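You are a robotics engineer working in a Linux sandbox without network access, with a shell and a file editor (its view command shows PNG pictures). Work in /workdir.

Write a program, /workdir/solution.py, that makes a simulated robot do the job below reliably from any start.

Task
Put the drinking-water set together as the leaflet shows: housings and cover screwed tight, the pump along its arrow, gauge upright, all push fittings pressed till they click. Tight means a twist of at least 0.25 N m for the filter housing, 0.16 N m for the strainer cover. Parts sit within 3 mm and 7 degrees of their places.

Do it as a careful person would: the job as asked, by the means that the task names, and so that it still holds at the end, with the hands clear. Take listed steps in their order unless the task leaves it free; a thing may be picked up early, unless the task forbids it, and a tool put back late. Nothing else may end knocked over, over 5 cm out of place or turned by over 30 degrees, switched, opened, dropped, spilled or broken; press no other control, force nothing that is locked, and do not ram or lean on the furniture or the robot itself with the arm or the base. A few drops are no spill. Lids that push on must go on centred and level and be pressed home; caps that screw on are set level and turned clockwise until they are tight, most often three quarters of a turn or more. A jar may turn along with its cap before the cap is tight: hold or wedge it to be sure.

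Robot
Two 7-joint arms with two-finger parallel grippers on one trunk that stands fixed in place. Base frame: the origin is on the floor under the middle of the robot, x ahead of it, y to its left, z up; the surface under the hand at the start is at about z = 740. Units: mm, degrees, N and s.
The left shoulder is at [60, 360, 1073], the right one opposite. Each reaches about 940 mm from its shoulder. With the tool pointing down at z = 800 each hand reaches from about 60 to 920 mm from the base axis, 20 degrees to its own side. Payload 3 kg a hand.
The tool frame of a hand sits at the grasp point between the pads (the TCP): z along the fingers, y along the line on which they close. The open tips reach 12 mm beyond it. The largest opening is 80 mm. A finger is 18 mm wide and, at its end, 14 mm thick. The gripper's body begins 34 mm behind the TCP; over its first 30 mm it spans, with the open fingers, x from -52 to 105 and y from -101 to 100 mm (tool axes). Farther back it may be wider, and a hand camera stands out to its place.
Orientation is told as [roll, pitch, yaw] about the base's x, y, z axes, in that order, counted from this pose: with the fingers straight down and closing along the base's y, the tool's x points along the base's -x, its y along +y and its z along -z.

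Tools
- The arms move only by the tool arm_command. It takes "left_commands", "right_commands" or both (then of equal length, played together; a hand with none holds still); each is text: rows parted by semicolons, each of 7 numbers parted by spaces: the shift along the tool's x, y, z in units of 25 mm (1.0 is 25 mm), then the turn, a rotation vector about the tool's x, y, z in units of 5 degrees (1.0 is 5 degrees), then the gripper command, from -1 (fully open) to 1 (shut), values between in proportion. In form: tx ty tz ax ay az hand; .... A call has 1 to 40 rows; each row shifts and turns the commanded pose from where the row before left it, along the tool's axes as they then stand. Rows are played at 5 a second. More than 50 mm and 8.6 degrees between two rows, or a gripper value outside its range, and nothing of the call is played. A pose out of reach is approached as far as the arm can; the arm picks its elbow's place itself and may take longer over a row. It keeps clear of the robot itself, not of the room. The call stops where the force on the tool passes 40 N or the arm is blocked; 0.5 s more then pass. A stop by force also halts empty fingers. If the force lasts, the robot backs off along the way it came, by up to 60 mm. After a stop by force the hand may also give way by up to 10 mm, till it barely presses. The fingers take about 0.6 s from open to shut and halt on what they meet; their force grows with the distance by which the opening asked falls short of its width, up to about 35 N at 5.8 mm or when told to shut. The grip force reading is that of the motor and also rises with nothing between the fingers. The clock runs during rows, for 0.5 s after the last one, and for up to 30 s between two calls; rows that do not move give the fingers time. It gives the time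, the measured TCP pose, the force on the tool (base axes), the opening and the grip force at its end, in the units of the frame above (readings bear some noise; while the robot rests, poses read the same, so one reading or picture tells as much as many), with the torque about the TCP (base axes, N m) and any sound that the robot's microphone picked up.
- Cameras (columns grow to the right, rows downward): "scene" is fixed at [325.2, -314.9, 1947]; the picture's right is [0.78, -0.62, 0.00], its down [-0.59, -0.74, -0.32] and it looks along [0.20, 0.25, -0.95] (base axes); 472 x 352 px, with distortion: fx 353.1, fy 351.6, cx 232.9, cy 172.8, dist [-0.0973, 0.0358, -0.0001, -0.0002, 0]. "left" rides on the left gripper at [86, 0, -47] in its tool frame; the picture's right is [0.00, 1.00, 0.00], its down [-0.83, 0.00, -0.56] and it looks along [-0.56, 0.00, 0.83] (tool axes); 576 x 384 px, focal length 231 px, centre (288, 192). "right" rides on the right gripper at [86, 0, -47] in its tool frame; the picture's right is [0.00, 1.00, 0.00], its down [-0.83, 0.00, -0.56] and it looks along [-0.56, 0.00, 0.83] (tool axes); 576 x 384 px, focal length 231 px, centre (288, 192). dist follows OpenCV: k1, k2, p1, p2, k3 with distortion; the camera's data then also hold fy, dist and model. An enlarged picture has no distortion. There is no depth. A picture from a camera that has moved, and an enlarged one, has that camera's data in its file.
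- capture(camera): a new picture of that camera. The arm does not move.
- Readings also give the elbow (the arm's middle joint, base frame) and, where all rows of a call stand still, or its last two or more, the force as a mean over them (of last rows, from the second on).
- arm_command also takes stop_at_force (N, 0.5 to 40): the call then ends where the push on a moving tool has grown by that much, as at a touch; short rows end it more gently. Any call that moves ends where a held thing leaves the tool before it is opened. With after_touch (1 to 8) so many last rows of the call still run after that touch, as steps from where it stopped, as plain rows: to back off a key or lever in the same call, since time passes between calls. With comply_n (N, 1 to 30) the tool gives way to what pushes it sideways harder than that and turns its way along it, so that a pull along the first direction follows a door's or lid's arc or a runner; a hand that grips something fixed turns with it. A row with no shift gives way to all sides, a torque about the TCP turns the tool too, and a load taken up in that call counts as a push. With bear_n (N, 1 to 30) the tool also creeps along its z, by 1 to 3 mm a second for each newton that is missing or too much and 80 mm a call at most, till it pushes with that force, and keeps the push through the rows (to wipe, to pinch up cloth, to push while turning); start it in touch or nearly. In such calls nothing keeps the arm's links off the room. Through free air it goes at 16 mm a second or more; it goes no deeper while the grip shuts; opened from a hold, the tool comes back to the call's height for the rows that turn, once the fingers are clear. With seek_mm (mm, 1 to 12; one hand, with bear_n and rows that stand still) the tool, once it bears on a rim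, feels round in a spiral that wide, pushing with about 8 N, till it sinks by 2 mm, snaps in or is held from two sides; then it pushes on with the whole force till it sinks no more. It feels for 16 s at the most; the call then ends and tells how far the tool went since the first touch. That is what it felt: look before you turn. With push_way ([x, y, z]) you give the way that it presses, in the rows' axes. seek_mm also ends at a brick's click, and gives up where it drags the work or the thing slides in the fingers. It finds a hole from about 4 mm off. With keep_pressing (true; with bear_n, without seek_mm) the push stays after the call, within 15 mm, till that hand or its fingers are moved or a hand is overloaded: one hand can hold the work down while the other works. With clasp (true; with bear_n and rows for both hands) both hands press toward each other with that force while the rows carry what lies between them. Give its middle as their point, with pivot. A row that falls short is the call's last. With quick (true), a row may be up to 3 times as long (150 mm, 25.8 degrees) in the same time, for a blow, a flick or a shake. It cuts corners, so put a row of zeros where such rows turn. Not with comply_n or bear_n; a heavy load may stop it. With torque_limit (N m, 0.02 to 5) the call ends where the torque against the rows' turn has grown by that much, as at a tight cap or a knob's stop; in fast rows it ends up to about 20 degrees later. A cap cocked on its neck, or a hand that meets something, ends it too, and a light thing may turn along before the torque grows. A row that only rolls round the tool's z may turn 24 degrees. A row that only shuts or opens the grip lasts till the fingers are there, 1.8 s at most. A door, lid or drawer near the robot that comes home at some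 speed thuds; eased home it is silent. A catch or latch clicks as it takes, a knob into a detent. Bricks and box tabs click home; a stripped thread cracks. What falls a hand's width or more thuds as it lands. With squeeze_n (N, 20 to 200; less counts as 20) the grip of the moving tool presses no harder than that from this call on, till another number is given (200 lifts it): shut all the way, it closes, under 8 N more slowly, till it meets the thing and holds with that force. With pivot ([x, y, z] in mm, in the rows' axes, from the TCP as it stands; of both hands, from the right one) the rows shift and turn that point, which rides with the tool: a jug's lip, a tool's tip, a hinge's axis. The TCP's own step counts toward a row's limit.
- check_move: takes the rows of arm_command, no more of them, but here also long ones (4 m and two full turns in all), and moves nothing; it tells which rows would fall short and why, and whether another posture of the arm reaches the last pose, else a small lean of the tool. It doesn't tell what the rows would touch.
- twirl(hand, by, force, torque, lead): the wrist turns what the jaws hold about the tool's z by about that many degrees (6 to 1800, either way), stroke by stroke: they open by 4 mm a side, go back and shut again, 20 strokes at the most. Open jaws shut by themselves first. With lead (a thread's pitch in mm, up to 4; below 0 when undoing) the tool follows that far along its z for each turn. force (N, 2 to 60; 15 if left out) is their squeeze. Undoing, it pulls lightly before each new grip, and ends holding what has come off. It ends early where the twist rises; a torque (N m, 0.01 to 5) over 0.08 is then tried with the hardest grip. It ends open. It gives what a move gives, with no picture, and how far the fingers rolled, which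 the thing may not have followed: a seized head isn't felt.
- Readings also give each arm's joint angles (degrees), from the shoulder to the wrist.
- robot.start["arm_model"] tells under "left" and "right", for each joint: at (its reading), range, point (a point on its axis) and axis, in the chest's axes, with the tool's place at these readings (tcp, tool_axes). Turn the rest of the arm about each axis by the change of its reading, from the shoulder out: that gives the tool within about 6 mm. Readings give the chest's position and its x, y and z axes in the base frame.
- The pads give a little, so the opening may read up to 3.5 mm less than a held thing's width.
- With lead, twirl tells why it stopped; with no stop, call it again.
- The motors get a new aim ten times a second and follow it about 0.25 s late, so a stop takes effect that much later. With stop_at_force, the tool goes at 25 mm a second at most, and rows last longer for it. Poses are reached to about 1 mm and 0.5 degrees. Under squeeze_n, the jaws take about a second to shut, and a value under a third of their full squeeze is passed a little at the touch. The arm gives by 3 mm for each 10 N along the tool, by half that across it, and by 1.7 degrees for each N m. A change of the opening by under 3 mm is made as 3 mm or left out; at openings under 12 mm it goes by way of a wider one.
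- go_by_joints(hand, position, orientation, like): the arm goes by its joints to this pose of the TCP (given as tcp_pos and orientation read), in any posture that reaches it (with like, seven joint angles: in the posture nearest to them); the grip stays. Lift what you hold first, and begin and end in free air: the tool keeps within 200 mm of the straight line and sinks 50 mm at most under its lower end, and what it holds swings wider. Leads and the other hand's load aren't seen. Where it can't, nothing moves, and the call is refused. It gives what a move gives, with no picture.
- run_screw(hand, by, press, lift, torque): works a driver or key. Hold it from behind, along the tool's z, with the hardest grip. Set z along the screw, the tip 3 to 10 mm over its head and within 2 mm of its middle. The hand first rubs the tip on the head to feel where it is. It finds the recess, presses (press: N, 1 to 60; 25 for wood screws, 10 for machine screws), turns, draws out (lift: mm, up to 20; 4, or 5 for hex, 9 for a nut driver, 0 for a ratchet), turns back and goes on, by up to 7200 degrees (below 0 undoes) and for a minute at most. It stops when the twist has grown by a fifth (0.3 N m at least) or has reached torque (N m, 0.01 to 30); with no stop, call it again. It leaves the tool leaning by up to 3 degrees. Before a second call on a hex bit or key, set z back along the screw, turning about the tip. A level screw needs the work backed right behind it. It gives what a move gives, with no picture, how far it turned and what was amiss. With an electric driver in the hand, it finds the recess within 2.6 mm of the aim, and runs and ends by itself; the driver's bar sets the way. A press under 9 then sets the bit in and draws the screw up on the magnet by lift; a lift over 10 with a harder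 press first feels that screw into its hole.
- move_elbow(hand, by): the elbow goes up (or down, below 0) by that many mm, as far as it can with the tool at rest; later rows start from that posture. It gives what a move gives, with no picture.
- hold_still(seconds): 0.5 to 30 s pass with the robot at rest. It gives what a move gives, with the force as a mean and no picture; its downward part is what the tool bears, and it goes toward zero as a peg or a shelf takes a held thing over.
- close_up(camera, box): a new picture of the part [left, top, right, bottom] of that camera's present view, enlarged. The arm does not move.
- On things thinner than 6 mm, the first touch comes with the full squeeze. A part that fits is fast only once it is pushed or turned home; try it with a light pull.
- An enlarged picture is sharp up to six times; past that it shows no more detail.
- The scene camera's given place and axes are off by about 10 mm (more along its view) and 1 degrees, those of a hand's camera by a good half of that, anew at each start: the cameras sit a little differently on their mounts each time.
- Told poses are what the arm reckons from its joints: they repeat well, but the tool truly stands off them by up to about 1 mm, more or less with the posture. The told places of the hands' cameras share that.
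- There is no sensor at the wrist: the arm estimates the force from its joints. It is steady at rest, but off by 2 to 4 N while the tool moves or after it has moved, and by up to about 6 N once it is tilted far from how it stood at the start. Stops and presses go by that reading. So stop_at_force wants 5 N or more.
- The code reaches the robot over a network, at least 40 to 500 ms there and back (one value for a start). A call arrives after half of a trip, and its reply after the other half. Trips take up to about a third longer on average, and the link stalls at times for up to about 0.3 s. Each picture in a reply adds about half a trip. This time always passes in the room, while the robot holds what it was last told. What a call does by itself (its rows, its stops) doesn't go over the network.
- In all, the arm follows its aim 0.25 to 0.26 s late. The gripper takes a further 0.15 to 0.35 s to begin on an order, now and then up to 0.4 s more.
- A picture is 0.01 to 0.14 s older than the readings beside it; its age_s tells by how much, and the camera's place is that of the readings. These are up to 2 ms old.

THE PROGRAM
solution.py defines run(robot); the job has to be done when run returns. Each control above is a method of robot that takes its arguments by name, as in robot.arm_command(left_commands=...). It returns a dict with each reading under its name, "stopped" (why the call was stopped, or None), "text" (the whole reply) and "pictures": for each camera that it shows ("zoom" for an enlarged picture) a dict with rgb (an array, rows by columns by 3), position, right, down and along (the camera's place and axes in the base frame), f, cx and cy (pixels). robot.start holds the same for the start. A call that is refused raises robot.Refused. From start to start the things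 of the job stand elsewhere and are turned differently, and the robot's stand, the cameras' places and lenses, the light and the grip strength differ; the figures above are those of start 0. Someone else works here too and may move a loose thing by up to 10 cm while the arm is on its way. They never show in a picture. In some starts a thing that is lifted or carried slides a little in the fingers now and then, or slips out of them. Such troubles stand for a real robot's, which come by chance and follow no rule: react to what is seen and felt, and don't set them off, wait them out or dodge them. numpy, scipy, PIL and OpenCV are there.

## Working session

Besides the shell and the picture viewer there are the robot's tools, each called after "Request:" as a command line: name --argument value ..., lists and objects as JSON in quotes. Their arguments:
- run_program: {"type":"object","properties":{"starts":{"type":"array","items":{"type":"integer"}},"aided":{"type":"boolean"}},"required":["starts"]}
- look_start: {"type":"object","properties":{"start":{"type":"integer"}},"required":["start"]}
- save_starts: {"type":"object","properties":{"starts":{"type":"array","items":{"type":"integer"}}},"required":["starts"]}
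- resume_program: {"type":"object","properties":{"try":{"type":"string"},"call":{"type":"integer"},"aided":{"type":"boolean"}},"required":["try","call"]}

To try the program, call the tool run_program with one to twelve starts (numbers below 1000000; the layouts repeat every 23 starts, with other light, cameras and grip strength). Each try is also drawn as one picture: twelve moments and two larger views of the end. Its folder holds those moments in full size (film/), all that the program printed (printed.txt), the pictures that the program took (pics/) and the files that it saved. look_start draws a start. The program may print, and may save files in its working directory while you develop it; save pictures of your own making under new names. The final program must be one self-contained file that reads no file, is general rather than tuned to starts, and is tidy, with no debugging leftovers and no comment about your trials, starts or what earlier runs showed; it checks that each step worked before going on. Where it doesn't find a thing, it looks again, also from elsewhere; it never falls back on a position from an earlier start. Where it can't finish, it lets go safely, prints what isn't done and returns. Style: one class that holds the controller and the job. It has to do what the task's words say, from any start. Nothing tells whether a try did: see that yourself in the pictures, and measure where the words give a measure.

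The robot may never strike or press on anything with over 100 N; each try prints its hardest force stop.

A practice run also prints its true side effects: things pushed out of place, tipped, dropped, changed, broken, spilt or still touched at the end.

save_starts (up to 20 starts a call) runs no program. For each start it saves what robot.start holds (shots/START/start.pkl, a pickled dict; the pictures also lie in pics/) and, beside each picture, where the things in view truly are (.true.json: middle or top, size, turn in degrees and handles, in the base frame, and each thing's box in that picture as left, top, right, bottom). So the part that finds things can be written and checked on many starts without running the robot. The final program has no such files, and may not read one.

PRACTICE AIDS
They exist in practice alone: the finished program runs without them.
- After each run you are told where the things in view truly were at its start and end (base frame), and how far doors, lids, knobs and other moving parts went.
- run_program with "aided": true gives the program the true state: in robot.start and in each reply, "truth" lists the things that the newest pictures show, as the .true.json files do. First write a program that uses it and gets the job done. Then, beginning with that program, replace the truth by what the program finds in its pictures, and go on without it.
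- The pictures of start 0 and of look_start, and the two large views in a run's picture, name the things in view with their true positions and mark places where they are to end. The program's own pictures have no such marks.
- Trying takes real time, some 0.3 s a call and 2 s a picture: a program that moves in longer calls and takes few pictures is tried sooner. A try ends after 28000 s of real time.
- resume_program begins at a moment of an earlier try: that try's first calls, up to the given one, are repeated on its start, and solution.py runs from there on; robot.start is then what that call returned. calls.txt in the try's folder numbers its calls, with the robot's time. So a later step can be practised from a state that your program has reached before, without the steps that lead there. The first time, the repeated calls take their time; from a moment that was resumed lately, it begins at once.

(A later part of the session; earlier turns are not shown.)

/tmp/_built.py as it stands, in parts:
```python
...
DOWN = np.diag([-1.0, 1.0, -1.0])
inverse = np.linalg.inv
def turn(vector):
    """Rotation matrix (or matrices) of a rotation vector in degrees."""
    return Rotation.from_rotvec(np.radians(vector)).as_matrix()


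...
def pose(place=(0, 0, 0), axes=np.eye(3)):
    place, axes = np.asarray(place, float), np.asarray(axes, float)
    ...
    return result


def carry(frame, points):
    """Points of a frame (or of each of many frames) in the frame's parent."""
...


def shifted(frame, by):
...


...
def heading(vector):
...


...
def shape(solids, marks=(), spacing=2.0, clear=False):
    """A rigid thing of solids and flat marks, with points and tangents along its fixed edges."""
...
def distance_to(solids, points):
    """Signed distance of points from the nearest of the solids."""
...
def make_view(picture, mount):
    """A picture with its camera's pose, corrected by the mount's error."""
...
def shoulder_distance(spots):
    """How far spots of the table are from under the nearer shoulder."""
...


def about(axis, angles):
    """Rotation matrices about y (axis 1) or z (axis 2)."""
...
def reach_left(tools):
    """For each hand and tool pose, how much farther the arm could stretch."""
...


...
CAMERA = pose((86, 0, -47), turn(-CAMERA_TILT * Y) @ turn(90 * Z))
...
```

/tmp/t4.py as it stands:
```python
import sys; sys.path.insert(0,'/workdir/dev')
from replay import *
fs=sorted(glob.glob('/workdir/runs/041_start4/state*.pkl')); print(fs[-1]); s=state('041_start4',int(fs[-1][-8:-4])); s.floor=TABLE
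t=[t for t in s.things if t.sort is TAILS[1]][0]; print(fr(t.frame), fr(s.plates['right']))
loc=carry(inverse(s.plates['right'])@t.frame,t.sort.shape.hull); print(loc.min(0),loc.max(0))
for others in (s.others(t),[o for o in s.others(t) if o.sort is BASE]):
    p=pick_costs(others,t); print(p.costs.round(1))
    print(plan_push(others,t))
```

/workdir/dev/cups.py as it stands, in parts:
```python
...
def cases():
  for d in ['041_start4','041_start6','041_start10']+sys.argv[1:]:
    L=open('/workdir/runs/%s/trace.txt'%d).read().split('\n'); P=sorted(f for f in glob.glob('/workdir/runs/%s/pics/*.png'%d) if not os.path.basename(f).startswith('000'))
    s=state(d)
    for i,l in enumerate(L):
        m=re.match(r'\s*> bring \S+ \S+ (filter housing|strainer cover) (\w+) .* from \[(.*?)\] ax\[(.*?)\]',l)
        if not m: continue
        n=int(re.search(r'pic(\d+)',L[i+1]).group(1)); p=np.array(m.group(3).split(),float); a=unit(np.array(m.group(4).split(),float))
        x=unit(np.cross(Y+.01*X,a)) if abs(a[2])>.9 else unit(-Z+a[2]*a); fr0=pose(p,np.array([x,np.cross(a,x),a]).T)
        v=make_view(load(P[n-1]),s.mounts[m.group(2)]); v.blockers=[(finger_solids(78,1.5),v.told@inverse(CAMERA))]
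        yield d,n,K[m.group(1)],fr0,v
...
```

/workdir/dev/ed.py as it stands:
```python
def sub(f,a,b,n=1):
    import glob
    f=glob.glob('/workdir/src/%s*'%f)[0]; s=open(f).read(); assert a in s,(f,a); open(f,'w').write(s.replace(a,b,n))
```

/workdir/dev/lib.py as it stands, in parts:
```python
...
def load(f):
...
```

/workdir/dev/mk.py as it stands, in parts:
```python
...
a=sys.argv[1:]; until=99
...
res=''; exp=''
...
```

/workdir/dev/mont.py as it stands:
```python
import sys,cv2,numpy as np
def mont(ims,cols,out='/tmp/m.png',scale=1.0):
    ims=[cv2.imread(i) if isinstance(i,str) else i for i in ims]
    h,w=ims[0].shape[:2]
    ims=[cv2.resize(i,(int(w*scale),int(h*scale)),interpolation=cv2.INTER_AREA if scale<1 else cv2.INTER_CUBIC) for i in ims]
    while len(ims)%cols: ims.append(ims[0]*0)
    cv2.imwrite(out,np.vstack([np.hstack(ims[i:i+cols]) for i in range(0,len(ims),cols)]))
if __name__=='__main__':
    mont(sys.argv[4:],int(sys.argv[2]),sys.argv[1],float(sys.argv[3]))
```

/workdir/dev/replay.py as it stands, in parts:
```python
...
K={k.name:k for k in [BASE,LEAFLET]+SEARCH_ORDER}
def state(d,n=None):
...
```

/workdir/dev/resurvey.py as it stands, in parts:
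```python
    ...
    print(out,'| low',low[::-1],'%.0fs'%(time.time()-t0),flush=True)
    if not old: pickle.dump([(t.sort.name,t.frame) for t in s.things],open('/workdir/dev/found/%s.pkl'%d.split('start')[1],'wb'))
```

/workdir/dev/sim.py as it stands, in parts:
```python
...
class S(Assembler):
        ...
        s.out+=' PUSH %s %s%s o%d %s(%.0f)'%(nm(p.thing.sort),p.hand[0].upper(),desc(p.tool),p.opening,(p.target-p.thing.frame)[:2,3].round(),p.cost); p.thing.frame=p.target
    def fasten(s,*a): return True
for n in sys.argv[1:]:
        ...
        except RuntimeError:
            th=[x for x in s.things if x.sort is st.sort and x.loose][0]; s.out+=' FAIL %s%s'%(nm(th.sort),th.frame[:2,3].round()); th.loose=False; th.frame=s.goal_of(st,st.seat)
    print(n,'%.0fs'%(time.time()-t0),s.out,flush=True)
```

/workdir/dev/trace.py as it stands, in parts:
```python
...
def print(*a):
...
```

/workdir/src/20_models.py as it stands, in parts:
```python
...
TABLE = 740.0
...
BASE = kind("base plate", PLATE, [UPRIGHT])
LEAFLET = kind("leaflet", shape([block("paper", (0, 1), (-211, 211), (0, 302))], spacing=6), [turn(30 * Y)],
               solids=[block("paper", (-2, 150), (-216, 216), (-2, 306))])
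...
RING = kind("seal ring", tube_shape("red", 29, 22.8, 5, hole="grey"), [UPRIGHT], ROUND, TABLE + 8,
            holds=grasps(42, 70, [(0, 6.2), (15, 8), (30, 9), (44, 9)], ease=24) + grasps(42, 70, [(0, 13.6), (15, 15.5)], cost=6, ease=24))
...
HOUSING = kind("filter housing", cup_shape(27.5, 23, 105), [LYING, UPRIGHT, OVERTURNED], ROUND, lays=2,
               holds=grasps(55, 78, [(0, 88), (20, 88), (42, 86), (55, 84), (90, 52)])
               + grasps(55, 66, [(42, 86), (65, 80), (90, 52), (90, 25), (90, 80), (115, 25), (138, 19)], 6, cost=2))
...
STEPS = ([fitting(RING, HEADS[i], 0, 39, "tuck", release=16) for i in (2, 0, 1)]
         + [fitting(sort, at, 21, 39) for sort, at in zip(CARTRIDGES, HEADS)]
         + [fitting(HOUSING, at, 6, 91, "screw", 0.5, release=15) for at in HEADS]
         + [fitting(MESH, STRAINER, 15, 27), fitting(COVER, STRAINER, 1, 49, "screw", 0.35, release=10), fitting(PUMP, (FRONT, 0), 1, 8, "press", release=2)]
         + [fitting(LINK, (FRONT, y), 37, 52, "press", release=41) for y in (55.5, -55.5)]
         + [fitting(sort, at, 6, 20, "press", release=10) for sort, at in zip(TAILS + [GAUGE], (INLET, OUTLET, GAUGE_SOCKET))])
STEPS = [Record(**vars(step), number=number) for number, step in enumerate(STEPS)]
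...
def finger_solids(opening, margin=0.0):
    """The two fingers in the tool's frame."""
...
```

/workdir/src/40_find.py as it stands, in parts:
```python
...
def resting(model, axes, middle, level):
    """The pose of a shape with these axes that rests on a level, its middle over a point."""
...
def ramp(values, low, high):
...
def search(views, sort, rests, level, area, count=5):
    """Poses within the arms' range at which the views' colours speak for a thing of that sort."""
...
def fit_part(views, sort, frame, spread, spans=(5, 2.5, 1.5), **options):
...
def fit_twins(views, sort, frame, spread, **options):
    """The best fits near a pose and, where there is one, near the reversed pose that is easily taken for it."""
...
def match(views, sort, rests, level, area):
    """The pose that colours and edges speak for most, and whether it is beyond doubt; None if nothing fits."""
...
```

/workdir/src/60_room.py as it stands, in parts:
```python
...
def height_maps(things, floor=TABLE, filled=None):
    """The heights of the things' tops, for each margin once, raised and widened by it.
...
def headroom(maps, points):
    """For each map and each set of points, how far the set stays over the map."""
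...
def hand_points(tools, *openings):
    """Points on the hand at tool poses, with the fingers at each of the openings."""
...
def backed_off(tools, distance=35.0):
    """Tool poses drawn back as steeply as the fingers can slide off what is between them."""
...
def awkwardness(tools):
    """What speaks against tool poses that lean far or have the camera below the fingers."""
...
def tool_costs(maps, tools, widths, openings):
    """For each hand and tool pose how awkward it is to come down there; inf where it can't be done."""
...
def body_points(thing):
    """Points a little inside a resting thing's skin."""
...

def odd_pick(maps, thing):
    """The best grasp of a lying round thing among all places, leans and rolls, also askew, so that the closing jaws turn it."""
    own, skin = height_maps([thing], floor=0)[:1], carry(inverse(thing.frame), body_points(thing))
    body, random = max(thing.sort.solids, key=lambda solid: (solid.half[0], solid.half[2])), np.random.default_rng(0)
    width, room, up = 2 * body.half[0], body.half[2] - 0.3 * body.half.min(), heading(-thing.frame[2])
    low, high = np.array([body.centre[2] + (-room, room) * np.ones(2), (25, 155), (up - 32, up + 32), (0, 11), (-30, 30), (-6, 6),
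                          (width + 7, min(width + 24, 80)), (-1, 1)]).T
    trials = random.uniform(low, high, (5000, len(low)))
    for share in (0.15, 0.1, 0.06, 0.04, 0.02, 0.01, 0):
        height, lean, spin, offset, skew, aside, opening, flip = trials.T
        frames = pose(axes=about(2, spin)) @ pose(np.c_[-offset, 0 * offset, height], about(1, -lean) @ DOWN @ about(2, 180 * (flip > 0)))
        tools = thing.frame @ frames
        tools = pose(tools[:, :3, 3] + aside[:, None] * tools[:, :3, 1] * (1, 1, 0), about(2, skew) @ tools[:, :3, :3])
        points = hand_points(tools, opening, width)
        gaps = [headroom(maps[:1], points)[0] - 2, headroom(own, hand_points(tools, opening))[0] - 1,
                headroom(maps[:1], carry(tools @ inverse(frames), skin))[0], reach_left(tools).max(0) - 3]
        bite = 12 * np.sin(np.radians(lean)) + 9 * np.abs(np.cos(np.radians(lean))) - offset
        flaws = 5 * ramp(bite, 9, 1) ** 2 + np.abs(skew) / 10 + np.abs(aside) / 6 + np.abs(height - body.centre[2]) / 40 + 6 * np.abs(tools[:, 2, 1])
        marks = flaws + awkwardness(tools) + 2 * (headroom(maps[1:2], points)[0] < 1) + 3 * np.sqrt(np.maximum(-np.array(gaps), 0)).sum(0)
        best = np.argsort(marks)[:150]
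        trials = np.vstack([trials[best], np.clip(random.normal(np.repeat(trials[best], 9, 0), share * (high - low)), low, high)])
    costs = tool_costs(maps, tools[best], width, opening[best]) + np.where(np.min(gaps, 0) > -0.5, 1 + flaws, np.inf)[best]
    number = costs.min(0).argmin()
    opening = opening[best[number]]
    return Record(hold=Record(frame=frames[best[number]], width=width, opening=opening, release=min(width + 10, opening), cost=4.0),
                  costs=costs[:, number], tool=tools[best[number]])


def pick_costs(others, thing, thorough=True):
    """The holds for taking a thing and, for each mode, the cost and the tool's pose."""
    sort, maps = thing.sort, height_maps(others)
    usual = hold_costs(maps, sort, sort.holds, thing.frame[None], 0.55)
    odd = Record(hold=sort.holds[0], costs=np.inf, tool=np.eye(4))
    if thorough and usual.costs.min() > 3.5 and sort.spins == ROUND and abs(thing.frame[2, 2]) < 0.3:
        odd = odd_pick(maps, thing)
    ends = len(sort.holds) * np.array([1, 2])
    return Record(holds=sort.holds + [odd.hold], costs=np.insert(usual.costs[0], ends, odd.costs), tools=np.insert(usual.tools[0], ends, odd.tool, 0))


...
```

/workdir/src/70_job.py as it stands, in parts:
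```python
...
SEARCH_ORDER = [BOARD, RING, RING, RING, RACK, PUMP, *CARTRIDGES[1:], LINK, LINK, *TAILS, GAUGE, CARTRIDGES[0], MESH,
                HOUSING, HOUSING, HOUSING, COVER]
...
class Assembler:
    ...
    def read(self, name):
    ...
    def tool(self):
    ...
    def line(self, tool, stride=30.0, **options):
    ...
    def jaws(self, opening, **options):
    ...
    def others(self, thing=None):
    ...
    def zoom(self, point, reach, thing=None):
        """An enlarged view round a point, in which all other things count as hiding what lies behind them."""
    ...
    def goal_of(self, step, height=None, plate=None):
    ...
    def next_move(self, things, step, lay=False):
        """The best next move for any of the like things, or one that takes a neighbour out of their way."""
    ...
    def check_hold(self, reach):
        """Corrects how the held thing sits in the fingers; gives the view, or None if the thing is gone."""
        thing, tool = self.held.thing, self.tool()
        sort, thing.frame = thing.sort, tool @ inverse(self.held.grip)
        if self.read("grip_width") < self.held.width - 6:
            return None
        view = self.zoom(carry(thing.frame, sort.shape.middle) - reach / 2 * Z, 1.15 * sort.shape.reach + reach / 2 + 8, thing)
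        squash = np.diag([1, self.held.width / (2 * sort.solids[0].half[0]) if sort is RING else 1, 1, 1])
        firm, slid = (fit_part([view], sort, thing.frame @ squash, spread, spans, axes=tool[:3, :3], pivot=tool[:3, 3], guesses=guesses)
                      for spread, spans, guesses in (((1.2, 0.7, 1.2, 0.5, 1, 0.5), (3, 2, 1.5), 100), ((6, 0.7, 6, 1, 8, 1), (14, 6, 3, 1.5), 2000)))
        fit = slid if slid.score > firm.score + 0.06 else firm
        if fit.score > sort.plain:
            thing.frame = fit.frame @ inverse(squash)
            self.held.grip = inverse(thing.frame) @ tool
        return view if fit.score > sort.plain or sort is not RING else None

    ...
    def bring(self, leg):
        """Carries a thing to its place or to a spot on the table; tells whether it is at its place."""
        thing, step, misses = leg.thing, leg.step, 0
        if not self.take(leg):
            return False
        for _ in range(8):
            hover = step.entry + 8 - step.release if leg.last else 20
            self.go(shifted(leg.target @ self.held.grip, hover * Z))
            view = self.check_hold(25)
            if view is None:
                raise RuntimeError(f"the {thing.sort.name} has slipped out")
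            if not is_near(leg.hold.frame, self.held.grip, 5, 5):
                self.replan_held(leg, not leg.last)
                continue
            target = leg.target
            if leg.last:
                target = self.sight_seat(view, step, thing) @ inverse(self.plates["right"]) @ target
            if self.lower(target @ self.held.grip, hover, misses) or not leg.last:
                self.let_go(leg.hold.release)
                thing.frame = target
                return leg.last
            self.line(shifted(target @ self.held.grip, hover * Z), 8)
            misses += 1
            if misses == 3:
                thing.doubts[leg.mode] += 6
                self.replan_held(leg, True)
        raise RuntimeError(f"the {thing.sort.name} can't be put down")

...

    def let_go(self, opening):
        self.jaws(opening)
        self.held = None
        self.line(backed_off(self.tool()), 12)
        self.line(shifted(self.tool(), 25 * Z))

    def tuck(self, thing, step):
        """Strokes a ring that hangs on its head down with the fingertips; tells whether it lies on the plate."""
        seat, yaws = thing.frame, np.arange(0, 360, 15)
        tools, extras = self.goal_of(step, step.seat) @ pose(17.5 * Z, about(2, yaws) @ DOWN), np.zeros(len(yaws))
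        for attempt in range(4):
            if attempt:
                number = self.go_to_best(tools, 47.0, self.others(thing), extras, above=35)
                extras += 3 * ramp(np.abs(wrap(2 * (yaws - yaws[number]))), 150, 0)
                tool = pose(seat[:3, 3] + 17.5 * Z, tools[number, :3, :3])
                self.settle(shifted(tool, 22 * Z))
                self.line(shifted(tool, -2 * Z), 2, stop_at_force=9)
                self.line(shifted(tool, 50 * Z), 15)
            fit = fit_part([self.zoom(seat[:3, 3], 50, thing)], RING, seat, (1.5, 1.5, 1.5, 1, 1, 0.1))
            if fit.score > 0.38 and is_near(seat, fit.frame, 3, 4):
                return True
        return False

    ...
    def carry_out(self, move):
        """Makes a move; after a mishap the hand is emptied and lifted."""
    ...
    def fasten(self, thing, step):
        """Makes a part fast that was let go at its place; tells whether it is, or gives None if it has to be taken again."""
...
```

```bash
cd /workdir; sed -n 270,280p runs/041_start10/calls.txt; cat > dev/e3.py <<'E'
def experiment(s):
    s.hand='right'; s.openings['right']=65.
    t=min((t for t in s.things if t.sort is HOUSING and t.loose),key=lambda t:t.frame[1,3])
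    t.frame=pose((460,-132.5,767.5),turn(-90*X)); tool=shifted(s.tool(),(769.1-s.tool()[2,3])*Z); grip=inverse(t.frame)@tool
    def where(txt):
        v=s.zoom(carry(t.frame,t.sort.shape.middle),130,t); a=fit_part([v],HOUSING,t.frame,(8,8,.7,.3,.3,5),(16,8,4,2),guesses=1500)
        y=(s.read('grip_width')-55)/2
        b=[fit_part([v],HOUSING,s.tool()@pose((0,y,0))@inverse(grip),(3,3,3,4,4,4),(8,4,2)) for y in (-y,y)]
        print(txt,'table %.2f'%a.score,a.values,'hand',['%.2f %s'%(x.score,x.values) for x in b],'w',s.read('grip_width'),s.read('force')); return a.score<max(x.score for x in b)
    if not where('first'): return
    s.line(shifted(tool,12*Z),5,stop_at_force=9); s.line(shifted(tool,-8*Z),2,stop_at_force=15); print('wipe dz %.1f F %s'%((s.tool()-tool)[2,3],s.read('force'))); s.line(shifted(tool,60*Z),12)
    where('after wipe')
E
python3 dev/mk.py 041_start10 243 --exp dev/e3.py
```

```text
270 503.9 s arm_command
271 504.8 s arm_command
272 505.7 s arm_command
273 508.9 s arm_command
274 510.4 s arm_command
275 511.7 s arm_command
276 512.8 s arm_command
277 516.9 s arm_command
278 518.4 s arm_command
279 520.7 s go_by_joints
280 522.0 s arm_command
```

Request:
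resume_program --try "041_start10" --call 276

```text
start 10: the program ran to its end; ended at 521 s after 5 calls; force stops 0; side effects: none; picture: runs/044_start10/film.png
truly, at the start (base frame, mm): seal ring middle [573.0, 207.0, 750.0], turned -107.0 degrees; white cartridge middle [482.0, -79.0, 775.0], turned -10.0 degrees; seal ring middle [659.0, 180.0, 750.0], turned -107.0 degrees; black cartridge middle [556.0, -43.0, 775.0], turned -139.0 degrees; seal ring middle [745.0, 154.0, 750.0], turned -107.0 degrees; orange cartridge middle [647.0, 89.0, 775.0], turned -115.0 degrees; strainer mesh middle [913.0, 142.0, 757.0], turned 141.0 degrees; filter housing middle [819.0, -389.0, 768.0], turned -138.0 degrees; filter housing middle [724.0, -609.0, 768.0], turned 143.0 degrees; filter housing middle [518.0, 351.0, 768.0], turned -117.0 degrees; strainer cover middle [833.0, 224.0, 760.0], turned 101.0 degrees; water pump middle [939.0, -471.0, 765.0], turned -169.0 degrees; link pipe middle [687.0, -383.0, 748.0], turned -12.0 degrees; blue hose tail middle [547.0, -158.0, 749.0], turned 171.0 degrees; link pipe middle [434.0, -523.0, 748.0], turned 143.0 degrees; green hose tail middle [401.0, -193.0, 749.0], turned -27.0 degrees
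truly, at the end (base frame, mm): seal ring middle [713.0, -62.0, 766.0], turned 105.0 degrees; white cartridge middle [712.0, -62.0, 819.0], turned -30.0 degrees; seal ring middle [712.0, -238.0, 766.0], turned 42.0 degrees; black cartridge middle [712.0, -149.0, 819.0], turned 169.0 degrees; seal ring middle [712.0, -150.0, 766.0], turned -131.0 degrees; orange cartridge middle [712.0, -238.0, 819.0], turned -154.0 degrees; strainer mesh middle [913.0, 142.0, 757.0], turned 141.0 degrees; filter housing middle [819.0, -389.0, 768.0], turned -138.0 degrees; filter housing middle [456.0, -79.0, 767.0], turned -179.0 degrees; filter housing middle [712.0, -62.0, 821.0], turned 87.0 degrees; strainer cover middle [833.0, 224.0, 760.0], turned 101.0 degrees; water pump middle [939.0, -471.0, 765.0], turned -169.0 degrees; link pipe middle [687.0, -383.0, 748.0], turned -12.0 degrees; blue hose tail middle [547.0, -158.0, 749.0], turned 171.0 degrees; link pipe middle [434.0, -523.0, 748.0], turned 143.0 degrees; green hose tail middle [401.0, -193.0, 749.0], turned -27.0 degrees
first table 0.20 [-5.   4.6  0.6 -0.2 -0.   8.5] hand ['0.27 [-4.6  1.2 -1.3  0.9 -0.   5.2]', '0.47 [-0.  -0.4  1.2 -0.6 -0.   0.3]'] w 65.5 [-1.3 -1.5 -0.7]
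wipe dz -7.9 F [-0.5 -2.   2.6]
after wipe table 0.49 [-4.1  0.8  0.1 -0.3 -0.   0.5] hand ['0.19 [ 1.4 -1.3 -1.9 -2.   0.9  2.7]', '0.15 [ 4.5 -2.5 -0.6 -0.6 -0.  -1.7]'] w 65.5 [ 0.2 -2.1 -1.5]
cpu 2 calls 248
```

```bash
cd /workdir
python3 - <<'E'
import sys; sys.path.insert(0,'dev')
from ed import *
s=open('src/60_room.py').read()
a=s.index('def odd_pick'); b=s.index('def pick_costs')
s=s[:a]+'''def odd_pick(maps, thing, lengthwise):
    """The best grasp of a lying round thing among all places, leans and rolls, also askew, so that the closing jaws turn it."""
    own, skin = height_maps([thing], floor=0)[:1], carry(inverse(thing.frame), body_points(thing))
    body, random = max(thing.sort.solids, key=lambda solid: (solid.half[0], solid.half[2])), np.random.default_rng(0)
    if lengthwise:
        width, radius = 2 * thing.sort.shape.middle[2], thing.sort.solids[0].radii[0]
        ranges = [(width / 2,) * 2, (90, 90), (-radius - 8, radius + 8), (-15, 15)]
    else:
        width, radius, room = 2 * body.half[0], 0, body.half[2] - 0.3 * body.half.min()
        ranges = [(body.centre[2] - room, body.centre[2] + room), (25, 155), (0, 0), (-30, 30)]
    low, high = np.array(ranges + [heading(-thing.frame[2]) + (-32, 32) * np.ones(2), (0, 11), (-6, 6), (width + 7, min(width + 24, 80)), (-1, 1)]).T
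    trials = random.uniform(low, high, (5000, len(low)))
    for share in (0.15, 0.1, 0.06, 0.04, 0.02, 0.01, 0):
        height, lean, sideways, skew, spin, offset, aside, opening, flip = trials.T
        frames = pose(axes=about(2, spin)) @ pose(np.c_[-offset, sideways, height], about(1, -lean) @ DOWN @ about(2, 180 * (flip > 0) + 90 * lengthwise))
        tools = thing.frame @ frames
        tools = pose(tools[:, :3, 3] + aside[:, None] * tools[:, :3, 1] * (1, 1, 0), about(2, skew) @ tools[:, :3, :3])
        points = hand_points(tools, opening, width)
        gaps = [headroom(maps[:1], points)[0] - 2, headroom(own, hand_points(tools, opening))[0] - 1,
                headroom(maps[:1], carry(tools @ inverse(frames), skin))[0], reach_left(tools).max(0) - 3]
        bite = np.minimum(12 * np.sin(np.radians(lean)) + 9 * np.abs(np.cos(np.radians(lean))) - offset, 9 - np.abs(sideways)) + radius
        flaws = 5 * ramp(bite, 9, 1) ** 2 + np.abs(skew) / 10 + np.abs(aside) / 6 + np.abs(height - body.centre[2]) / 40 + 6 * np.abs(tools[:, 2, 1])
        marks = flaws + awkwardness(tools) + 2 * (headroom(maps[1:2], points)[0] < 1) + 3 * np.sqrt(np.maximum(-np.array(gaps), 0)).sum(0)
        best = np.argsort(marks)[:150]
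        trials = np.vstack([trials[best], np.clip(random.normal(np.repeat(trials[best], 9, 0), share * (high - low)), low, high)])
    costs = tool_costs(maps, tools[best], width, opening[best]) + np.where(np.min(gaps, 0) > -0.5, 1 + flaws, np.inf)[best]
    number = costs.min(0).argmin()
    opening = opening[best[number]]
    return Record(hold=Record(frame=frames[best[number]], width=width, opening=opening, release=min(width + 10, opening), cost=4.0),
                  costs=costs[:, number], tool=tools[best[number]])


'''+s[b:]
open('src/60_room.py','w').write(s)
sub('60','''        odd = odd_pick(maps, thing)
''','''        ways = (False, True)[:1 + (sort.shape.middle[2] < 36)]
        odd = min((odd_pick(maps, thing, lengthwise) for lengthwise in ways), key=lambda pick: pick.costs.min())
''')
sub('70','''    def let_go(self, opening):
        self.jaws(opening)
        self.held = None
        self.line(backed_off(self.tool()), 12)
''','''    def let_go(self, opening):
        """Opens the jaws and leaves. Beside a cup they sink a little first, which strips it off a pad that it clings to."""
        thing, tool, self.held = self.held.thing, self.tool(), None
        self.jaws(opening)
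        if thing.sort.shape.clear:
            room = headroom(height_maps(self.others())[:1], hand_points(tool[None], opening)).item()
            self.line(shifted(tool, -np.clip(room - 1, 2, 8) * Z), 3, stop_at_force=9)
        self.line(backed_off(tool), 12)
''')
sub('70','''                self.let_go(leg.hold.release)
                thing.frame = target
''','''                thing.frame = target
                self.let_go(leg.hold.release)
''')
E
python3 /tmp/t4.py 2>&1 | head -8
```

```text
/workdir/runs/041_start4/state0691.pkl
[ 568.  -204.2  747.2] ax[26. 97. -0.] yaw-105 [670.7 -49.6 763.8] ax[  0.  -0. 100.] yaw0
[-107.72 -155.52  -25.3 ] [ -86.17 -108.14   -7.26]
[inf inf inf inf inf inf inf inf inf inf inf inf inf inf inf inf inf inf inf inf inf inf inf inf 3.7 inf inf inf inf inf inf inf inf inf inf inf inf inf inf inf inf inf inf inf inf inf inf inf inf
 3.6]
None
[inf inf inf inf inf inf inf inf inf inf inf inf inf inf inf inf inf inf inf inf inf inf inf inf 3.7 inf inf inf inf inf inf inf inf inf inf inf inf inf inf inf inf inf inf inf inf inf inf inf inf
 3.6]
```

```bash
cd /workdir; cat > dev/e4.py <<'E'
def experiment(s):
    for step in STEPS[:3]:
        rings=[t for t in s.things if t.sort is RING and t.loose]
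        m=s.next_move(rings,step,lay=True); s.carry_out(m)
        for _ in range(4):
            m=s.next_move([m.thing],step)
            if m is None: print('no move'); break
            if s.carry_out(m):
                print('fasten',s.fasten(m.thing,step)); m.thing.loose=False; m.thing.frame=s.goal_of(step,step.seat); break
E
python3 dev/mk.py 041_start3 32 --exp dev/e4.py
```

```text
(no output)
```

Request:
resume_program --try "041_start3" --call 32

```text
start 3: the program ran to its end; ended at 259 s after 170 calls; force stops 0; side effects: none; picture: runs/045_start3/film.png
truly, at the start (base frame, mm): seal ring middle [504.0, 277.0, 750.0], turned -94.0 degrees; white cartridge middle [783.0, 74.0, 775.0], turned 47.0 degrees; seal ring middle [593.0, 270.0, 750.0], turned -94.0 degrees; black cartridge middle [885.0, 61.0, 775.0], turned -104.0 degrees; seal ring middle [683.0, 264.0, 750.0], turned -94.0 degrees; orange cartridge middle [588.0, 370.0, 775.0], turned -143.0 degrees; strainer mesh middle [832.0, -19.0, 757.0], turned -96.0 degrees; filter housing middle [727.0, -426.0, 768.0], turned -162.0 degrees; filter housing middle [931.0, -503.0, 768.0], turned -98.0 degrees; filter housing middle [526.0, 164.0, 768.0], turned -157.0 degrees; strainer cover middle [504.0, 24.0, 760.0], turned -138.0 degrees; water pump middle [442.0, -488.0, 765.0], turned 123.0 degrees; link pipe middle [472.0, -266.0, 748.0], turned -47.0 degrees; blue hose tail middle [802.0, -218.0, 749.0], turned 119.0 degrees; link pipe middle [806.0, -310.0, 748.0], turned 92.0 degrees; green hose tail middle [376.0, -380.0, 749.0], turned 124.0 degrees
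truly, at the end (base frame, mm): seal ring middle [711.0, -62.0, 766.0], turned 160.0 degrees; white cartridge middle [783.0, 74.0, 775.0], turned 47.0 degrees; seal ring middle [711.0, -151.0, 766.0], turned -133.0 degrees; black cartridge middle [885.0, 61.0, 775.0], turned -104.0 degrees; seal ring middle [712.0, -238.0, 766.0], turned 141.0 degrees; orange cartridge middle [588.0, 370.0, 775.0], turned -143.0 degrees; strainer mesh middle [832.0, -19.0, 757.0], turned -96.0 degrees; filter housing middle [727.0, -426.0, 768.0], turned -162.0 degrees; filter housing middle [931.0, -503.0, 768.0], turned -98.0 degrees; filter housing middle [528.0, 158.0, 767.0], turned -68.0 degrees; strainer cover middle [504.0, 24.0, 760.0], turned -138.0 degrees; water pump middle [442.0, -488.0, 765.0], turned 123.0 degrees; link pipe middle [472.0, -266.0, 748.0], turned -47.0 degrees; blue hose tail middle [802.0, -218.0, 749.0], turned 119.0 degrees; link pipe middle [806.0, -310.0, 748.0], turned 92.0 degrees; green hose tail middle [376.0, -380.0, 749.0], turned 124.0 degrees
fasten True
fasten True
fasten True
cpu 9 calls 202
```

```bash
cd /workdir; grep -v "^    fit.*plate" runs/045_start3/trace.txt | cut -c1-170 | head -70
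```

```text
> bring t=49 c=32 seal ring left 0>0 mode 8 cost 19.5 last False from [684.4 264.3 746.6] ax[  0.   0. 100.] yaw-10 to [590.  90. 740.] ax[  0.   0. 100.] yaw-75
    fit pic1  score 0.81 n205 [-0.4  0.   0.9 -0.  -0.2  0.1]
    . arm_command {'squeeze_n': 200} c=44 t=64.8 tcp [683.8 263.6 761. ] F [ 0.1 -0.5 -0.4] w 34.6 heard None rolled None STOP None
  < take True [683.9 264.3 747.5] ax[ -0.   0. 100.] yaw-10 w 34.6
  fit pic2  score 0.64 n188 [ 0.6  1.1 -0.2  0.5 -0.2  0.7]
  fit pic2  score 0.66 n185 [ 0.6  1.1 -0.3  0.5 -0.2  1.2]
    . arm_command {'stop_at_force': 7} c=53 t=76.2 tcp [589.6  88.4 752.5] F [-0.3 -0.2  0. ] w 34.6 heard None rolled None STOP the force on the tool changed by as much 
  < lower True off [ 0.5 -0.7 -0.8] F [-0.3 -0.2  0. ]
< bring False
> bring t=79 c=56 seal ring right 0>0 mode 21 cost 8.0 last True from [590.  90. 740.] ax[  0.   0. 100.] yaw-75 to [ 712.  -238.2  779. ] ax[  0.  -0. 100.] yaw45
    fit pic3  score 0.83 n208 [-0.8 -1.2 -0.9 -0.  -0.   0. ]
    . arm_command {'squeeze_n': 200} c=72 t=101.0 tcp [588.9  89.1 753.1] F [-1.5  0.6  1.1] w 34.4 heard None rolled None STOP None
  < take True [589.2  88.8 740. ] ax[ -0.   0. 100.] yaw-75 w 34.4
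  fit pic4  score 0.58 n180 [ 0.7 -0.1  0.   0.3  0.2  0.4]
  fit pic4  score 0.58 n181 [ 1.  -0.  -0.1  0.5  0.3  0.5]
  fit pic4 plate score 0.54 n264 [-0.7  0.6  0.3  0.   0.  -0.1]
  < lower True off [ 0.4 -0.5 -3.2] F [-0.4 -0.2  0.7]
< bring True
  > tuck t=117 c=84 
    fit pic5  score 0.72 n108 [ 0.2 -0.1 -0.6 -0.2 -0.1  0. ]
  < tuck True
< fasten True [-0.7  0.6  0.3]
fasten True
> bring t=117 c=85 seal ring right 15h>15h mode 24 cost 20.0 last False from [504.5 277.1 746.4] ax[ -0.   0. 100.] yaw10 to [ 520. -180.  740.] ax[ -0.   0. 100.] yaw-15
    fit pic6  score 0.83 n201 [-1.2 -0.3  0.5 -0.   0.2 -0. ]
    . arm_command {'squeeze_n': 200} c=95 t=130.0 tcp [503.  276.4 762.3] F [-0.1  0.8  0.6] w 36.0 heard None rolled None STOP None
  < take True [503.3 276.8 746.9] ax[  0.   0. 100.] yaw10 w 36.0
  fit pic7  score 0.69 n180 [ 0.2 -0.3 -0.   0.1 -0.2  0.1]
  fit pic7  score 0.70 n185 [ 0.1 -0.3  0.   0.1 -0.2  0.1]
  < lower True off [ 0.8 -0.2 -1.3] F [-1.5  0.6  2.7]
< bring False
> bring t=145 c=107 seal ring right 0>0 mode 21 cost 7.3 last True from [ 520. -180.  740.] ax[ -0.   0. 100.] yaw-150 to [712.2 -62.2 779. ] ax[  0.  -0. 100.] yaw60
    fit pic8  score 0.84 n208 [ 0.6 -0.4 -0.7 -0.  -0.   0. ]
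    . arm_command {'squeeze_n': 200} c=121 t=158.9 tcp [ 520.8 -180.2  753.5] F [-0.2  0.3 -0.9] w 34.4 heard None rolled None STOP None
  < take True [ 520.6 -180.4  740. ] ax[ -0.   0. 100.] yaw-150 w 34.4
  fit pic9  score 0.51 n182 [ 1.1 -0.2  1.3  0.2 -0.2  0.2]
  fit pic9  score 0.52 n183 [ 1.  -0.1  1.4  0.3 -0.3  0.4]
  fit pic9 plate score 0.64 n125 [-0.6  0.4 -0.4 -0.  -0.   0. ]
    . arm_command {'stop_at_force': 7} c=130 t=171.4 tcp [712.6 -60.2 795. ] F [3.5 0.6 0.2] w 55.5 heard None rolled None STOP the force on the tool changed by as much a
  < lower True off [0.5 0.4 1.7] F [3.5 0.6 0.2]
< bring True
  > tuck t=175 c=133 
    fit pic10  score 0.76 n109 [-0.4 -0.5 -0.1 -0.  -0.2  0. ]
  < tuck True
< fasten True [-0.6  0.4 -0.4]
fasten True
> bring t=175 c=134 seal ring left 15h>15h mode 11 cost 20.7 last False from [594.7 270.7 746.6] ax[ -0.   0. 100.] yaw10 to [ 480. -110.  740.] ax[ -0.  -0. 100.] yaw90
    fit pic11  score 0.82 n201 [-0.6 -0.2  0.6 -0.  -0.2  0. ]
    . arm_command {'squeeze_n': 200} c=144 t=190.1 tcp [594.1 270.3 762.5] F [ 0.4 -0.8  0.6] w 36.3 heard None rolled None STOP None
  < take True [594.1 270.5 747.2] ax[ -0.   0. 100.] yaw10 w 36.3
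  fit pic12  score 0.69 n185 [ 2.2  0.7 -0.7 -0.1  0.3 -0.1]
  fit pic12  score 0.70 n185 [ 2.7  0.7 -1.2 -0.3  0.8 -0.1]
    . arm_command {'stop_at_force': 7} c=153 t=200.9 tcp [ 479.8 -111.4  754.4] F [ 1.3  0.2 -0.2] w 36.3 heard None rolled None STOP the force on the tool changed by as 
  < lower True off [0.5 0.6 0.4] F [ 1.3  0.2 -0.2]
< bring False
> bring t=204 c=156 seal ring right 15h>15h mode 24 cost 7.4 last True from [ 480. -110.  740.] ax[ -0.  -0. 100.] yaw90 to [ 712.1 -150.2  779. ] ax[  0.  -0. 100.] yaw-
    fit pic13  score 0.81 n206 [-0.5  0.  -0.9  0.  -0.   0. ]
    . arm_command {'squeeze_n': 200} c=170 t=220.8 tcp [ 479.2 -109.4  755.7] F [1.2 0.3 3.8] w 36.3 heard None rolled None STOP None
  < take True [ 479.5 -110.   740. ] ax[ -0.  -0. 100.] yaw90 w 36.3
  fit pic14  score 0.55 n183 [ 2.1 -0.3  0.7  0.   0.3  0.1]
  fit pic14  score 0.56 n183 [ 2.6 -0.3  0.3  0.   0.8 -0. ]
  fit pic14 plate score 0.72 n227 [-0.6  0.3  0.1 -0.   0.  -0. ]
    . arm_command {'stop_at_force': 7} c=179 t=233.1 tcp [ 712.8 -147.1  798.8] F [-0.7  1.6 -0.6] w 55.4 heard None rolled None STOP the force on the tool changed by as 
    . arm_command {'stop_at_force': 7} c=180 t=234.5 tcp [ 712.3 -147.6  797. ] F [0.  0.9 0. ] w 55.4 heard None rolled None STOP the force on the tool changed by as muc
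  < lower True off [ 0.4 -0.1  2.1] F [0.  0.9 0. ]
< bring True
  > tuck t=238 c=183 
    fit pic15  score 0.25 n151 [-1.4  1.1  0.4 -0.5  0.1  0. ]
    . arm_command {'stop_at_force': 9} c=191 t=246.0 tcp [ 712.3 -150.4  796. ] F [-0.3  1.4  2.5] w 47.4 heard None rolled None STOP the force on the tool changed by as 
    fit pic16  score 0.12 n148 [-0.   0.5 -0.4 -0.   0.1 -0. ]
```

```bash
cd /workdir; tail -12 runs/045_start3/trace.txt | cut -c1-170; cd runs/045_start3;  P=($(ls pics/*zoom.png)); python3 /workdir/dev/mont.py /tmp/m.png 3 0.8 ${P[8]} ${P[9]} ${P[@]:13:4}
```

```text
  < lower True off [ 0.4 -0.1  2.1] F [0.  0.9 0. ]
< bring True
  > tuck t=238 c=183 
    fit pic15  score 0.25 n151 [-1.4  1.1  0.4 -0.5  0.1  0. ]
    . arm_command {'stop_at_force': 9} c=191 t=246.0 tcp [ 712.3 -150.4  796. ] F [-0.3  1.4  2.5] w 47.4 heard None rolled None STOP the force on the tool changed by as 
    fit pic16  score 0.12 n148 [-0.   0.5 -0.4 -0.   0.1 -0. ]
    . arm_command {'stop_at_force': 9} c=200 t=257.3 tcp [ 711.5 -150.4  781. ] F [-0.7  0.7  3.5] w 47.4 heard None rolled None STOP the force on the tool changed by as 
    fit pic17  score 0.75 n107 [ 0.1 -1.2 -0.7 -0.1 -0.   0. ]
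  < tuck True
< fasten True [-0.5  0.3  0.1]
fasten True
cpu 9 calls 202
```

View /tmp/m.png

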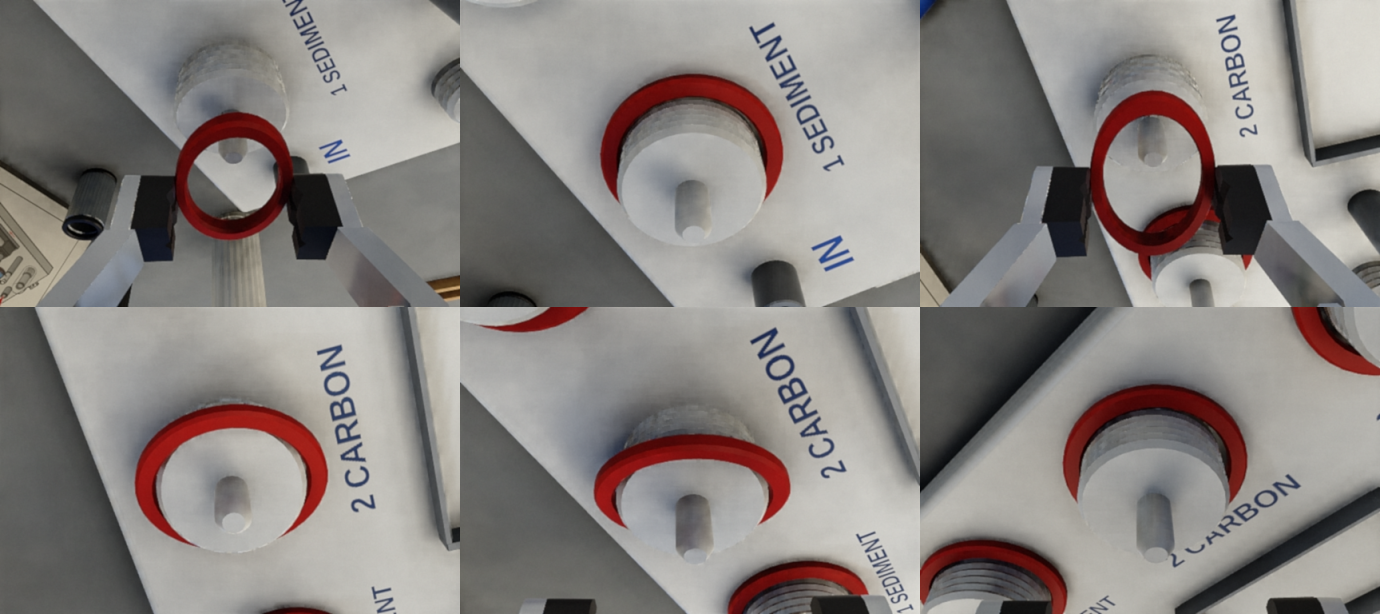

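```bash
cd /workdir; cat > /tmp/t5.py <<'E'
import sys,re; sys.path.insert(0,'/workdir/dev')
from replay import *
for d in ['041_start4','041_start6','041_start10']:
    L=open('/workdir/runs/%s/trace.txt'%d).read().split('\n'); P=sorted((f for f in glob.glob('/workdir/runs/%s/pics/*.png'%d) if not os.path.basename(f).startswith('000')),key=lambda f:int(os.path.basename(f).split('_')[0]))
    s=state(d)
    for i,l in enumerate(L):
        m=re.match(r'\s*> bring \S+ \S+ (filter housing|strainer cover|pump) (\w+) (\S+) mode (\d+)',l)
        if not m: continue
        j=next(j for j in range(i,i+30) if '< take' in L[j])
        if 'True' not in L[j]: continue
        sort=K[m.group(1)]; k=int(m.group(4))%(len(sort.holds)+1)
        if k==len(sort.holds): continue
        n=int(re.search(r'pic(\d+)',L[j+1]).group(1)); v=make_view(load(P[n-1]),s.mounts[m.group(2)]); tool=v.told@inverse(CAMERA); v.blockers=[(finger_solids(sort.holds[k].width,1.5),tool)]
        f=tool@inverse(sort.holds[k].frame)
        print(d,n,sort.name,m.group(3),['%.2f'%x.score for x in fit_twins([v],sort,f,(1.2, 0.7, 1.2, 0.5, 1, 0.5),spans=(3, 2, 1.5),guesses=100,axes=tool[:3,:3],pivot=tool[:3,3])])
E
python3 /tmp/t5.py; sed -i "s/if not os.path.basename(f).startswith('000'))/if not os.path.basename(f).startswith('000')); P.sort(key=lambda f:int(os.path.basename(f).split('_')[0]))/" dev/cups.py
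```

```text
041_start4 35 filter housing 48h>42l ['0.52', '0.41']
041_start4 45 filter housing 35h>55l ['0.45', '0.38']
041_start4 48 filter housing 0>0 ['0.46', '0.41']
041_start4 50 filter housing 48h>42l ['0.48', '0.43']
041_start4 56 strainer cover 25l>65h ['0.58', '0.60']
041_start4 59 pump 15h>15h ['0.49', '0.36']
041_start6 35 filter housing 48h>42l ['0.52', '0.47']
041_start6 38 filter housing 35l>55h ['0.63', '0.58']
041_start6 43 filter housing 48h>42l ['0.59', '0.53']Traceback (most recent call last):
  File "/tmp/t5.py", line 13, in <module>
    n=int(re.search(r'pic(\d+)',L[j+1]).group(1)); v=make_view(load(P[n-1]),s.mounts[m.group(2)]); tool=v.told@inverse(CAMERA); v.blockers=[(finger_solids(sort.holds[k].width,1.5),tool)]
          ^^^^^^^^^^^^^^^^^^^^^^^^^^^^^^^^^^^
AttributeError: 'NoneType' object has no attribute 'group'
```

```bash
cd /workdir; python3 - <<'E'
import sys; sys.path.insert(0,'dev')
from ed import *
sub('70','''        firm, slid = (fit_part([view], sort, thing.frame @ squash, spread, spans, axes=tool[:3, :3], pivot=tool[:3, 3], guesses=guesses)
                      for spread, spans, guesses in (((1.2, 0.7, 1.2, 0.5, 1, 0.5), (3, 2, 1.5), 100), ((6, 0.7, 6, 1, 8, 1), (14, 6, 3, 1.5), 2000)))
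        fit = slid if slid.score > firm.score + 0.06 else firm
''','''        options = dict(axes=tool[:3, :3], pivot=tool[:3, 3])
        firm = fit_twins([view], sort, thing.frame @ squash, (1.2, 0.7, 1.2, 0.5, 1, 0.5), spans=(3, 2, 1.5), guesses=100, **options)
        slid = fit_part([view], sort, thing.frame @ squash, (6, 0.7, 6, 1, 8, 1), (14, 6, 3, 1.5), guesses=2000, **options)
        fit = (firm[0], slid, firm[-1])[np.argmax([firm[0].score, slid.score - 0.06, firm[-1].score - 0.04 - thing.lead])]
''')
sub('70','''        for attempt in range(4):
            if attempt:
                number''','''        for attempt in range(6):
            if attempt:
                number''')
E
(python3 dev/resurvey.py 040_start19 040_start14 039_start8  > /tmp/a.txt &  python3 dev/resurvey.py 041_start4 041_start10 035_start7 > /tmp/b.txt; wait); cat /tmp/a.txt /tmp/b.txt | cut -c1-400; ls dev/found
```

```text
040_start19 plate 0.61 | board True 0.88 0.85 d0 [ 581. -588.  749.] | seal ring True 0.72 0.76 d0 [575. 188. 750.] | seal ring True 0.75 0.72 d0 [665. 183. 750.] | seal ring True 0.70 0.64 d0 [755. 177. 749.] | rack True 0.28 0.65 d0 [663. 183. 744.] | pump True 0.54 0.58 d0 [ 694. -552.  765.] | black cartridge True 0.73 0.84 d0 [479. 207. 775.] | orange cartridge True 0.42 0.82 d0 [ 480. -149. 
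040_start14 plate 0.59 | rack True 0.17 0.60 d99 [593. 344. 744.] | filter housing True 0.80 0.31 d5 [851. 425. 768.] | low ('green hose tail', np.float64(0.36), np.float64(0.83)) 31s
039_start8 plate 0.51 | pump True 0.46 0.54 d99 [ 437. -285.  765.] | filter housing True 0.91 0.28 d4 [ 871. -401.  768.] | low ('gauge', np.float64(0.5), np.float64(0.88)) 34s
041_start4 plate 0.50 | filter housing True 0.91 0.25 d3 [ 763. -290.  768.] | low ('gauge', np.float64(0.5), np.float64(0.74)) 30s
041_start10 plate 0.62 | low ('pump', np.float64(0.48), np.float64(0.88)) 30s
035_start7 plate 0.55 | low ('gauge', np.float64(0.53), np.float64(0.98)) 30s
1.pkl
10.pkl
11.pkl
12.pkl
13.pkl
14.pkl
15.pkl
16.pkl
17.pkl
18.pkl
19.pkl
2.pkl
20.pkl
21.pkl
22.pkl
3.pkl
4.pkl
5.pkl
6.pkl
7.pkl
8.pkl
9.pkl
```

```bash
cd /workdir; sed -i 's/    if not old: pickle.dump/    pickle.dump/' dev/resurvey.py; (python3 dev/resurvey.py 040_start14 039_start8  > /tmp/a.txt &  python3 dev/resurvey.py 041_start4 035_start7 > /tmp/b.txt; wait); cat > dev/gen.py <<'E'
"""random layouts in the style of the found ones -> dev/found/1xx.pkl"""
import sys; sys.path.insert(0,'/workdir/dev')
from lib import *
K={k.name:k for k in [BASE,LEAFLET]+SEARCH_ORDER}
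L=[pickle.load(open('/workdir/dev/found/%d.pkl'%n,'rb')) for n in range(1,23)]
pool={}; far={}
def pts(name,f): return carry(f,K[name].shape.points)
gaps=[]
for F in L:
    p=dict(F)['base plate'][:2,3]
    for name,f in F:
        if f is None: continue
        m=carry(f,K[name].shape.middle)[:2]; pool.setdefault(name,[]).append((m-(0,p[1]),f)); far[name]=max(far.get(name,0),shoulder_distance(m))
        if K[name].holds and K[name] is not RING:
            gaps.append(sorted((round(float(distance_to(K[o].solids,carry(inverse(g),pts(name,f))).min())),name[:4],o[:4]) for o,g in F if g is not None and g is not f)[0])
if len(sys.argv)<2: print({k:round(v) for k,v in far.items()}); print(sorted(gaps)[:60]); sys.exit()
for n in range(int(sys.argv[1]),int(sys.argv[2])):
    r=np.random.default_rng(n); F=L[r.integers(len(L))]; p=dict(F)['base plate'][:2,3]
    out=[(a,f) for a,f in F if not K[a].holds or K[a] is RING]
    for name,f in F:
        if not K[name].holds or K[name] is RING: continue
        while 1:
            m,g=pool[name][r.integers(len(pool[name]))]; m=m+(0,p[1])+r.normal(0,30,2)
            g=resting(K[name].shape,turn(r.uniform(0,360)*Z)@K[name].rests[0],m,TABLE)
            if shoulder_distance(m)>max(far.values()) or m[0]<370 or abs(m[1]-p[1])>600: continue
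            if all(distance_to(K[o].solids,carry(inverse(h),pts(name,g))).min()>(2 if o in('base plate','leaflet') else 14) for o,h in out): break
        out.append((name,g))
    pickle.dump(out,open('/workdir/dev/found/%d.pkl'%n,'wb'))
E
python3 dev/gen.py; python3 - <<'E'
import pickle
for n in range(1,23):
    F=pickle.load(open('/workdir/dev/found/%d.pkl'%n,'rb')); m=[a for a,f in F if f is None]
    if m or len(F)!=21: print(n,m,len(F))
E
```

```text
{'base plate': 751, 'leaflet': 1133, 'board': 587, 'seal ring': 801, 'rack': 712, 'pump': 895, 'black cartridge': 879, 'orange cartridge': 872, 'link pipe': 880, 'blue hose tail': 797, 'green hose tail': 773, 'gauge': 881, 'white cartridge': 886, 'strainer mesh': 881, 'filter housing': 902, 'strainer cover': 865}
[(-2, 'filt', 'base'), (-1, 'filt', 'stra'), (-1, 'stra', 'filt'), (2, 'gree', 'base'), (2, 'link', 'base'), (2, 'stra', 'base'), (3, 'oran', 'base'), (4, 'blue', 'base'), (4, 'filt', 'boar'), (4, 'gree', 'base'), (5, 'filt', 'base'), (7, 'whit', 'base'), (8, 'blue', 'base'), (8, 'link', 'base'), (9, 'filt', 'base'), (9, 'pump', 'leaf'), (9, 'stra', 'base'), (10, 'blue', 'boar'), (11, 'filt', 'base'), (11, 'gaug', 'base'), (11, 'gree', 'boar'), (12, 'blac', 'base'), (12, 'filt', 'gree'), (12, 'gaug', 'base'), (12, 'pump', 'base'), (13, 'blac', 'base'), (16, 'filt', 'base'), (16, 'pump', 'filt'), (17, 'blac', 'leaf'), (17, 'blue', 'base'), (17, 'link', 'base'), (17, 'link', 'boar'), (17, 'pump', 'boar'), (17, 'stra', 'base'), (18, 'blue', 'boar'), (18, 'filt', 'base'), (18, 'filt', 'pump'), (18, 'link', 'boar'), (19, 'blue', 'boar'), (19, 'link', 'boar'), (19, 'pump', 'blue'), (20, 'filt', 'filt'), (20, 'filt', 'filt'), (21, 'blue', 'boar'), (21, 'filt', 'filt'), (22, 'stra', 'leaf'), (23, 'blue', 'base'), (23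, 'filt', 'seal'), (23, 'link', 'base'), (23, 'pump', 'base'), (23, 'pump', 'base'), (24, 'blac', 'base'), (24, 'filt', 'base'), (24, 'filt', 'gree'), (24, 'filt', 'leaf'), (24, 'gaug', 'boar'), (24, 'gree', 'filt'), (24, 'stra', 'base'), (25, 'filt', 'boar'), (25, 'link', 'boar')]
19 ['green hose tail'] 21
```

```bash
cd /workdir; python3 dev/gen.py 100 160; sed -i 's/    def fasten(s,\*a): return True/    def fasten(s,*a): return True\n    def seek(s,t): raise RuntimeError("lost")/; s/th.frame\[:2,3\].round())/th.frame is not None and th.frame[:2,3].round())/' dev/sim.py; python3 dev/mk.py; cp -r src /tmp/src_a; (OMP_NUM_THREADS=1 OPENBLAS_NUM_THREADS=1 nohup python3 dev/sim.py $(seq 1 22) $(seq 100 159) > /tmp/sim_a.txt 2>&1 &)
```

```text
(no output)
```

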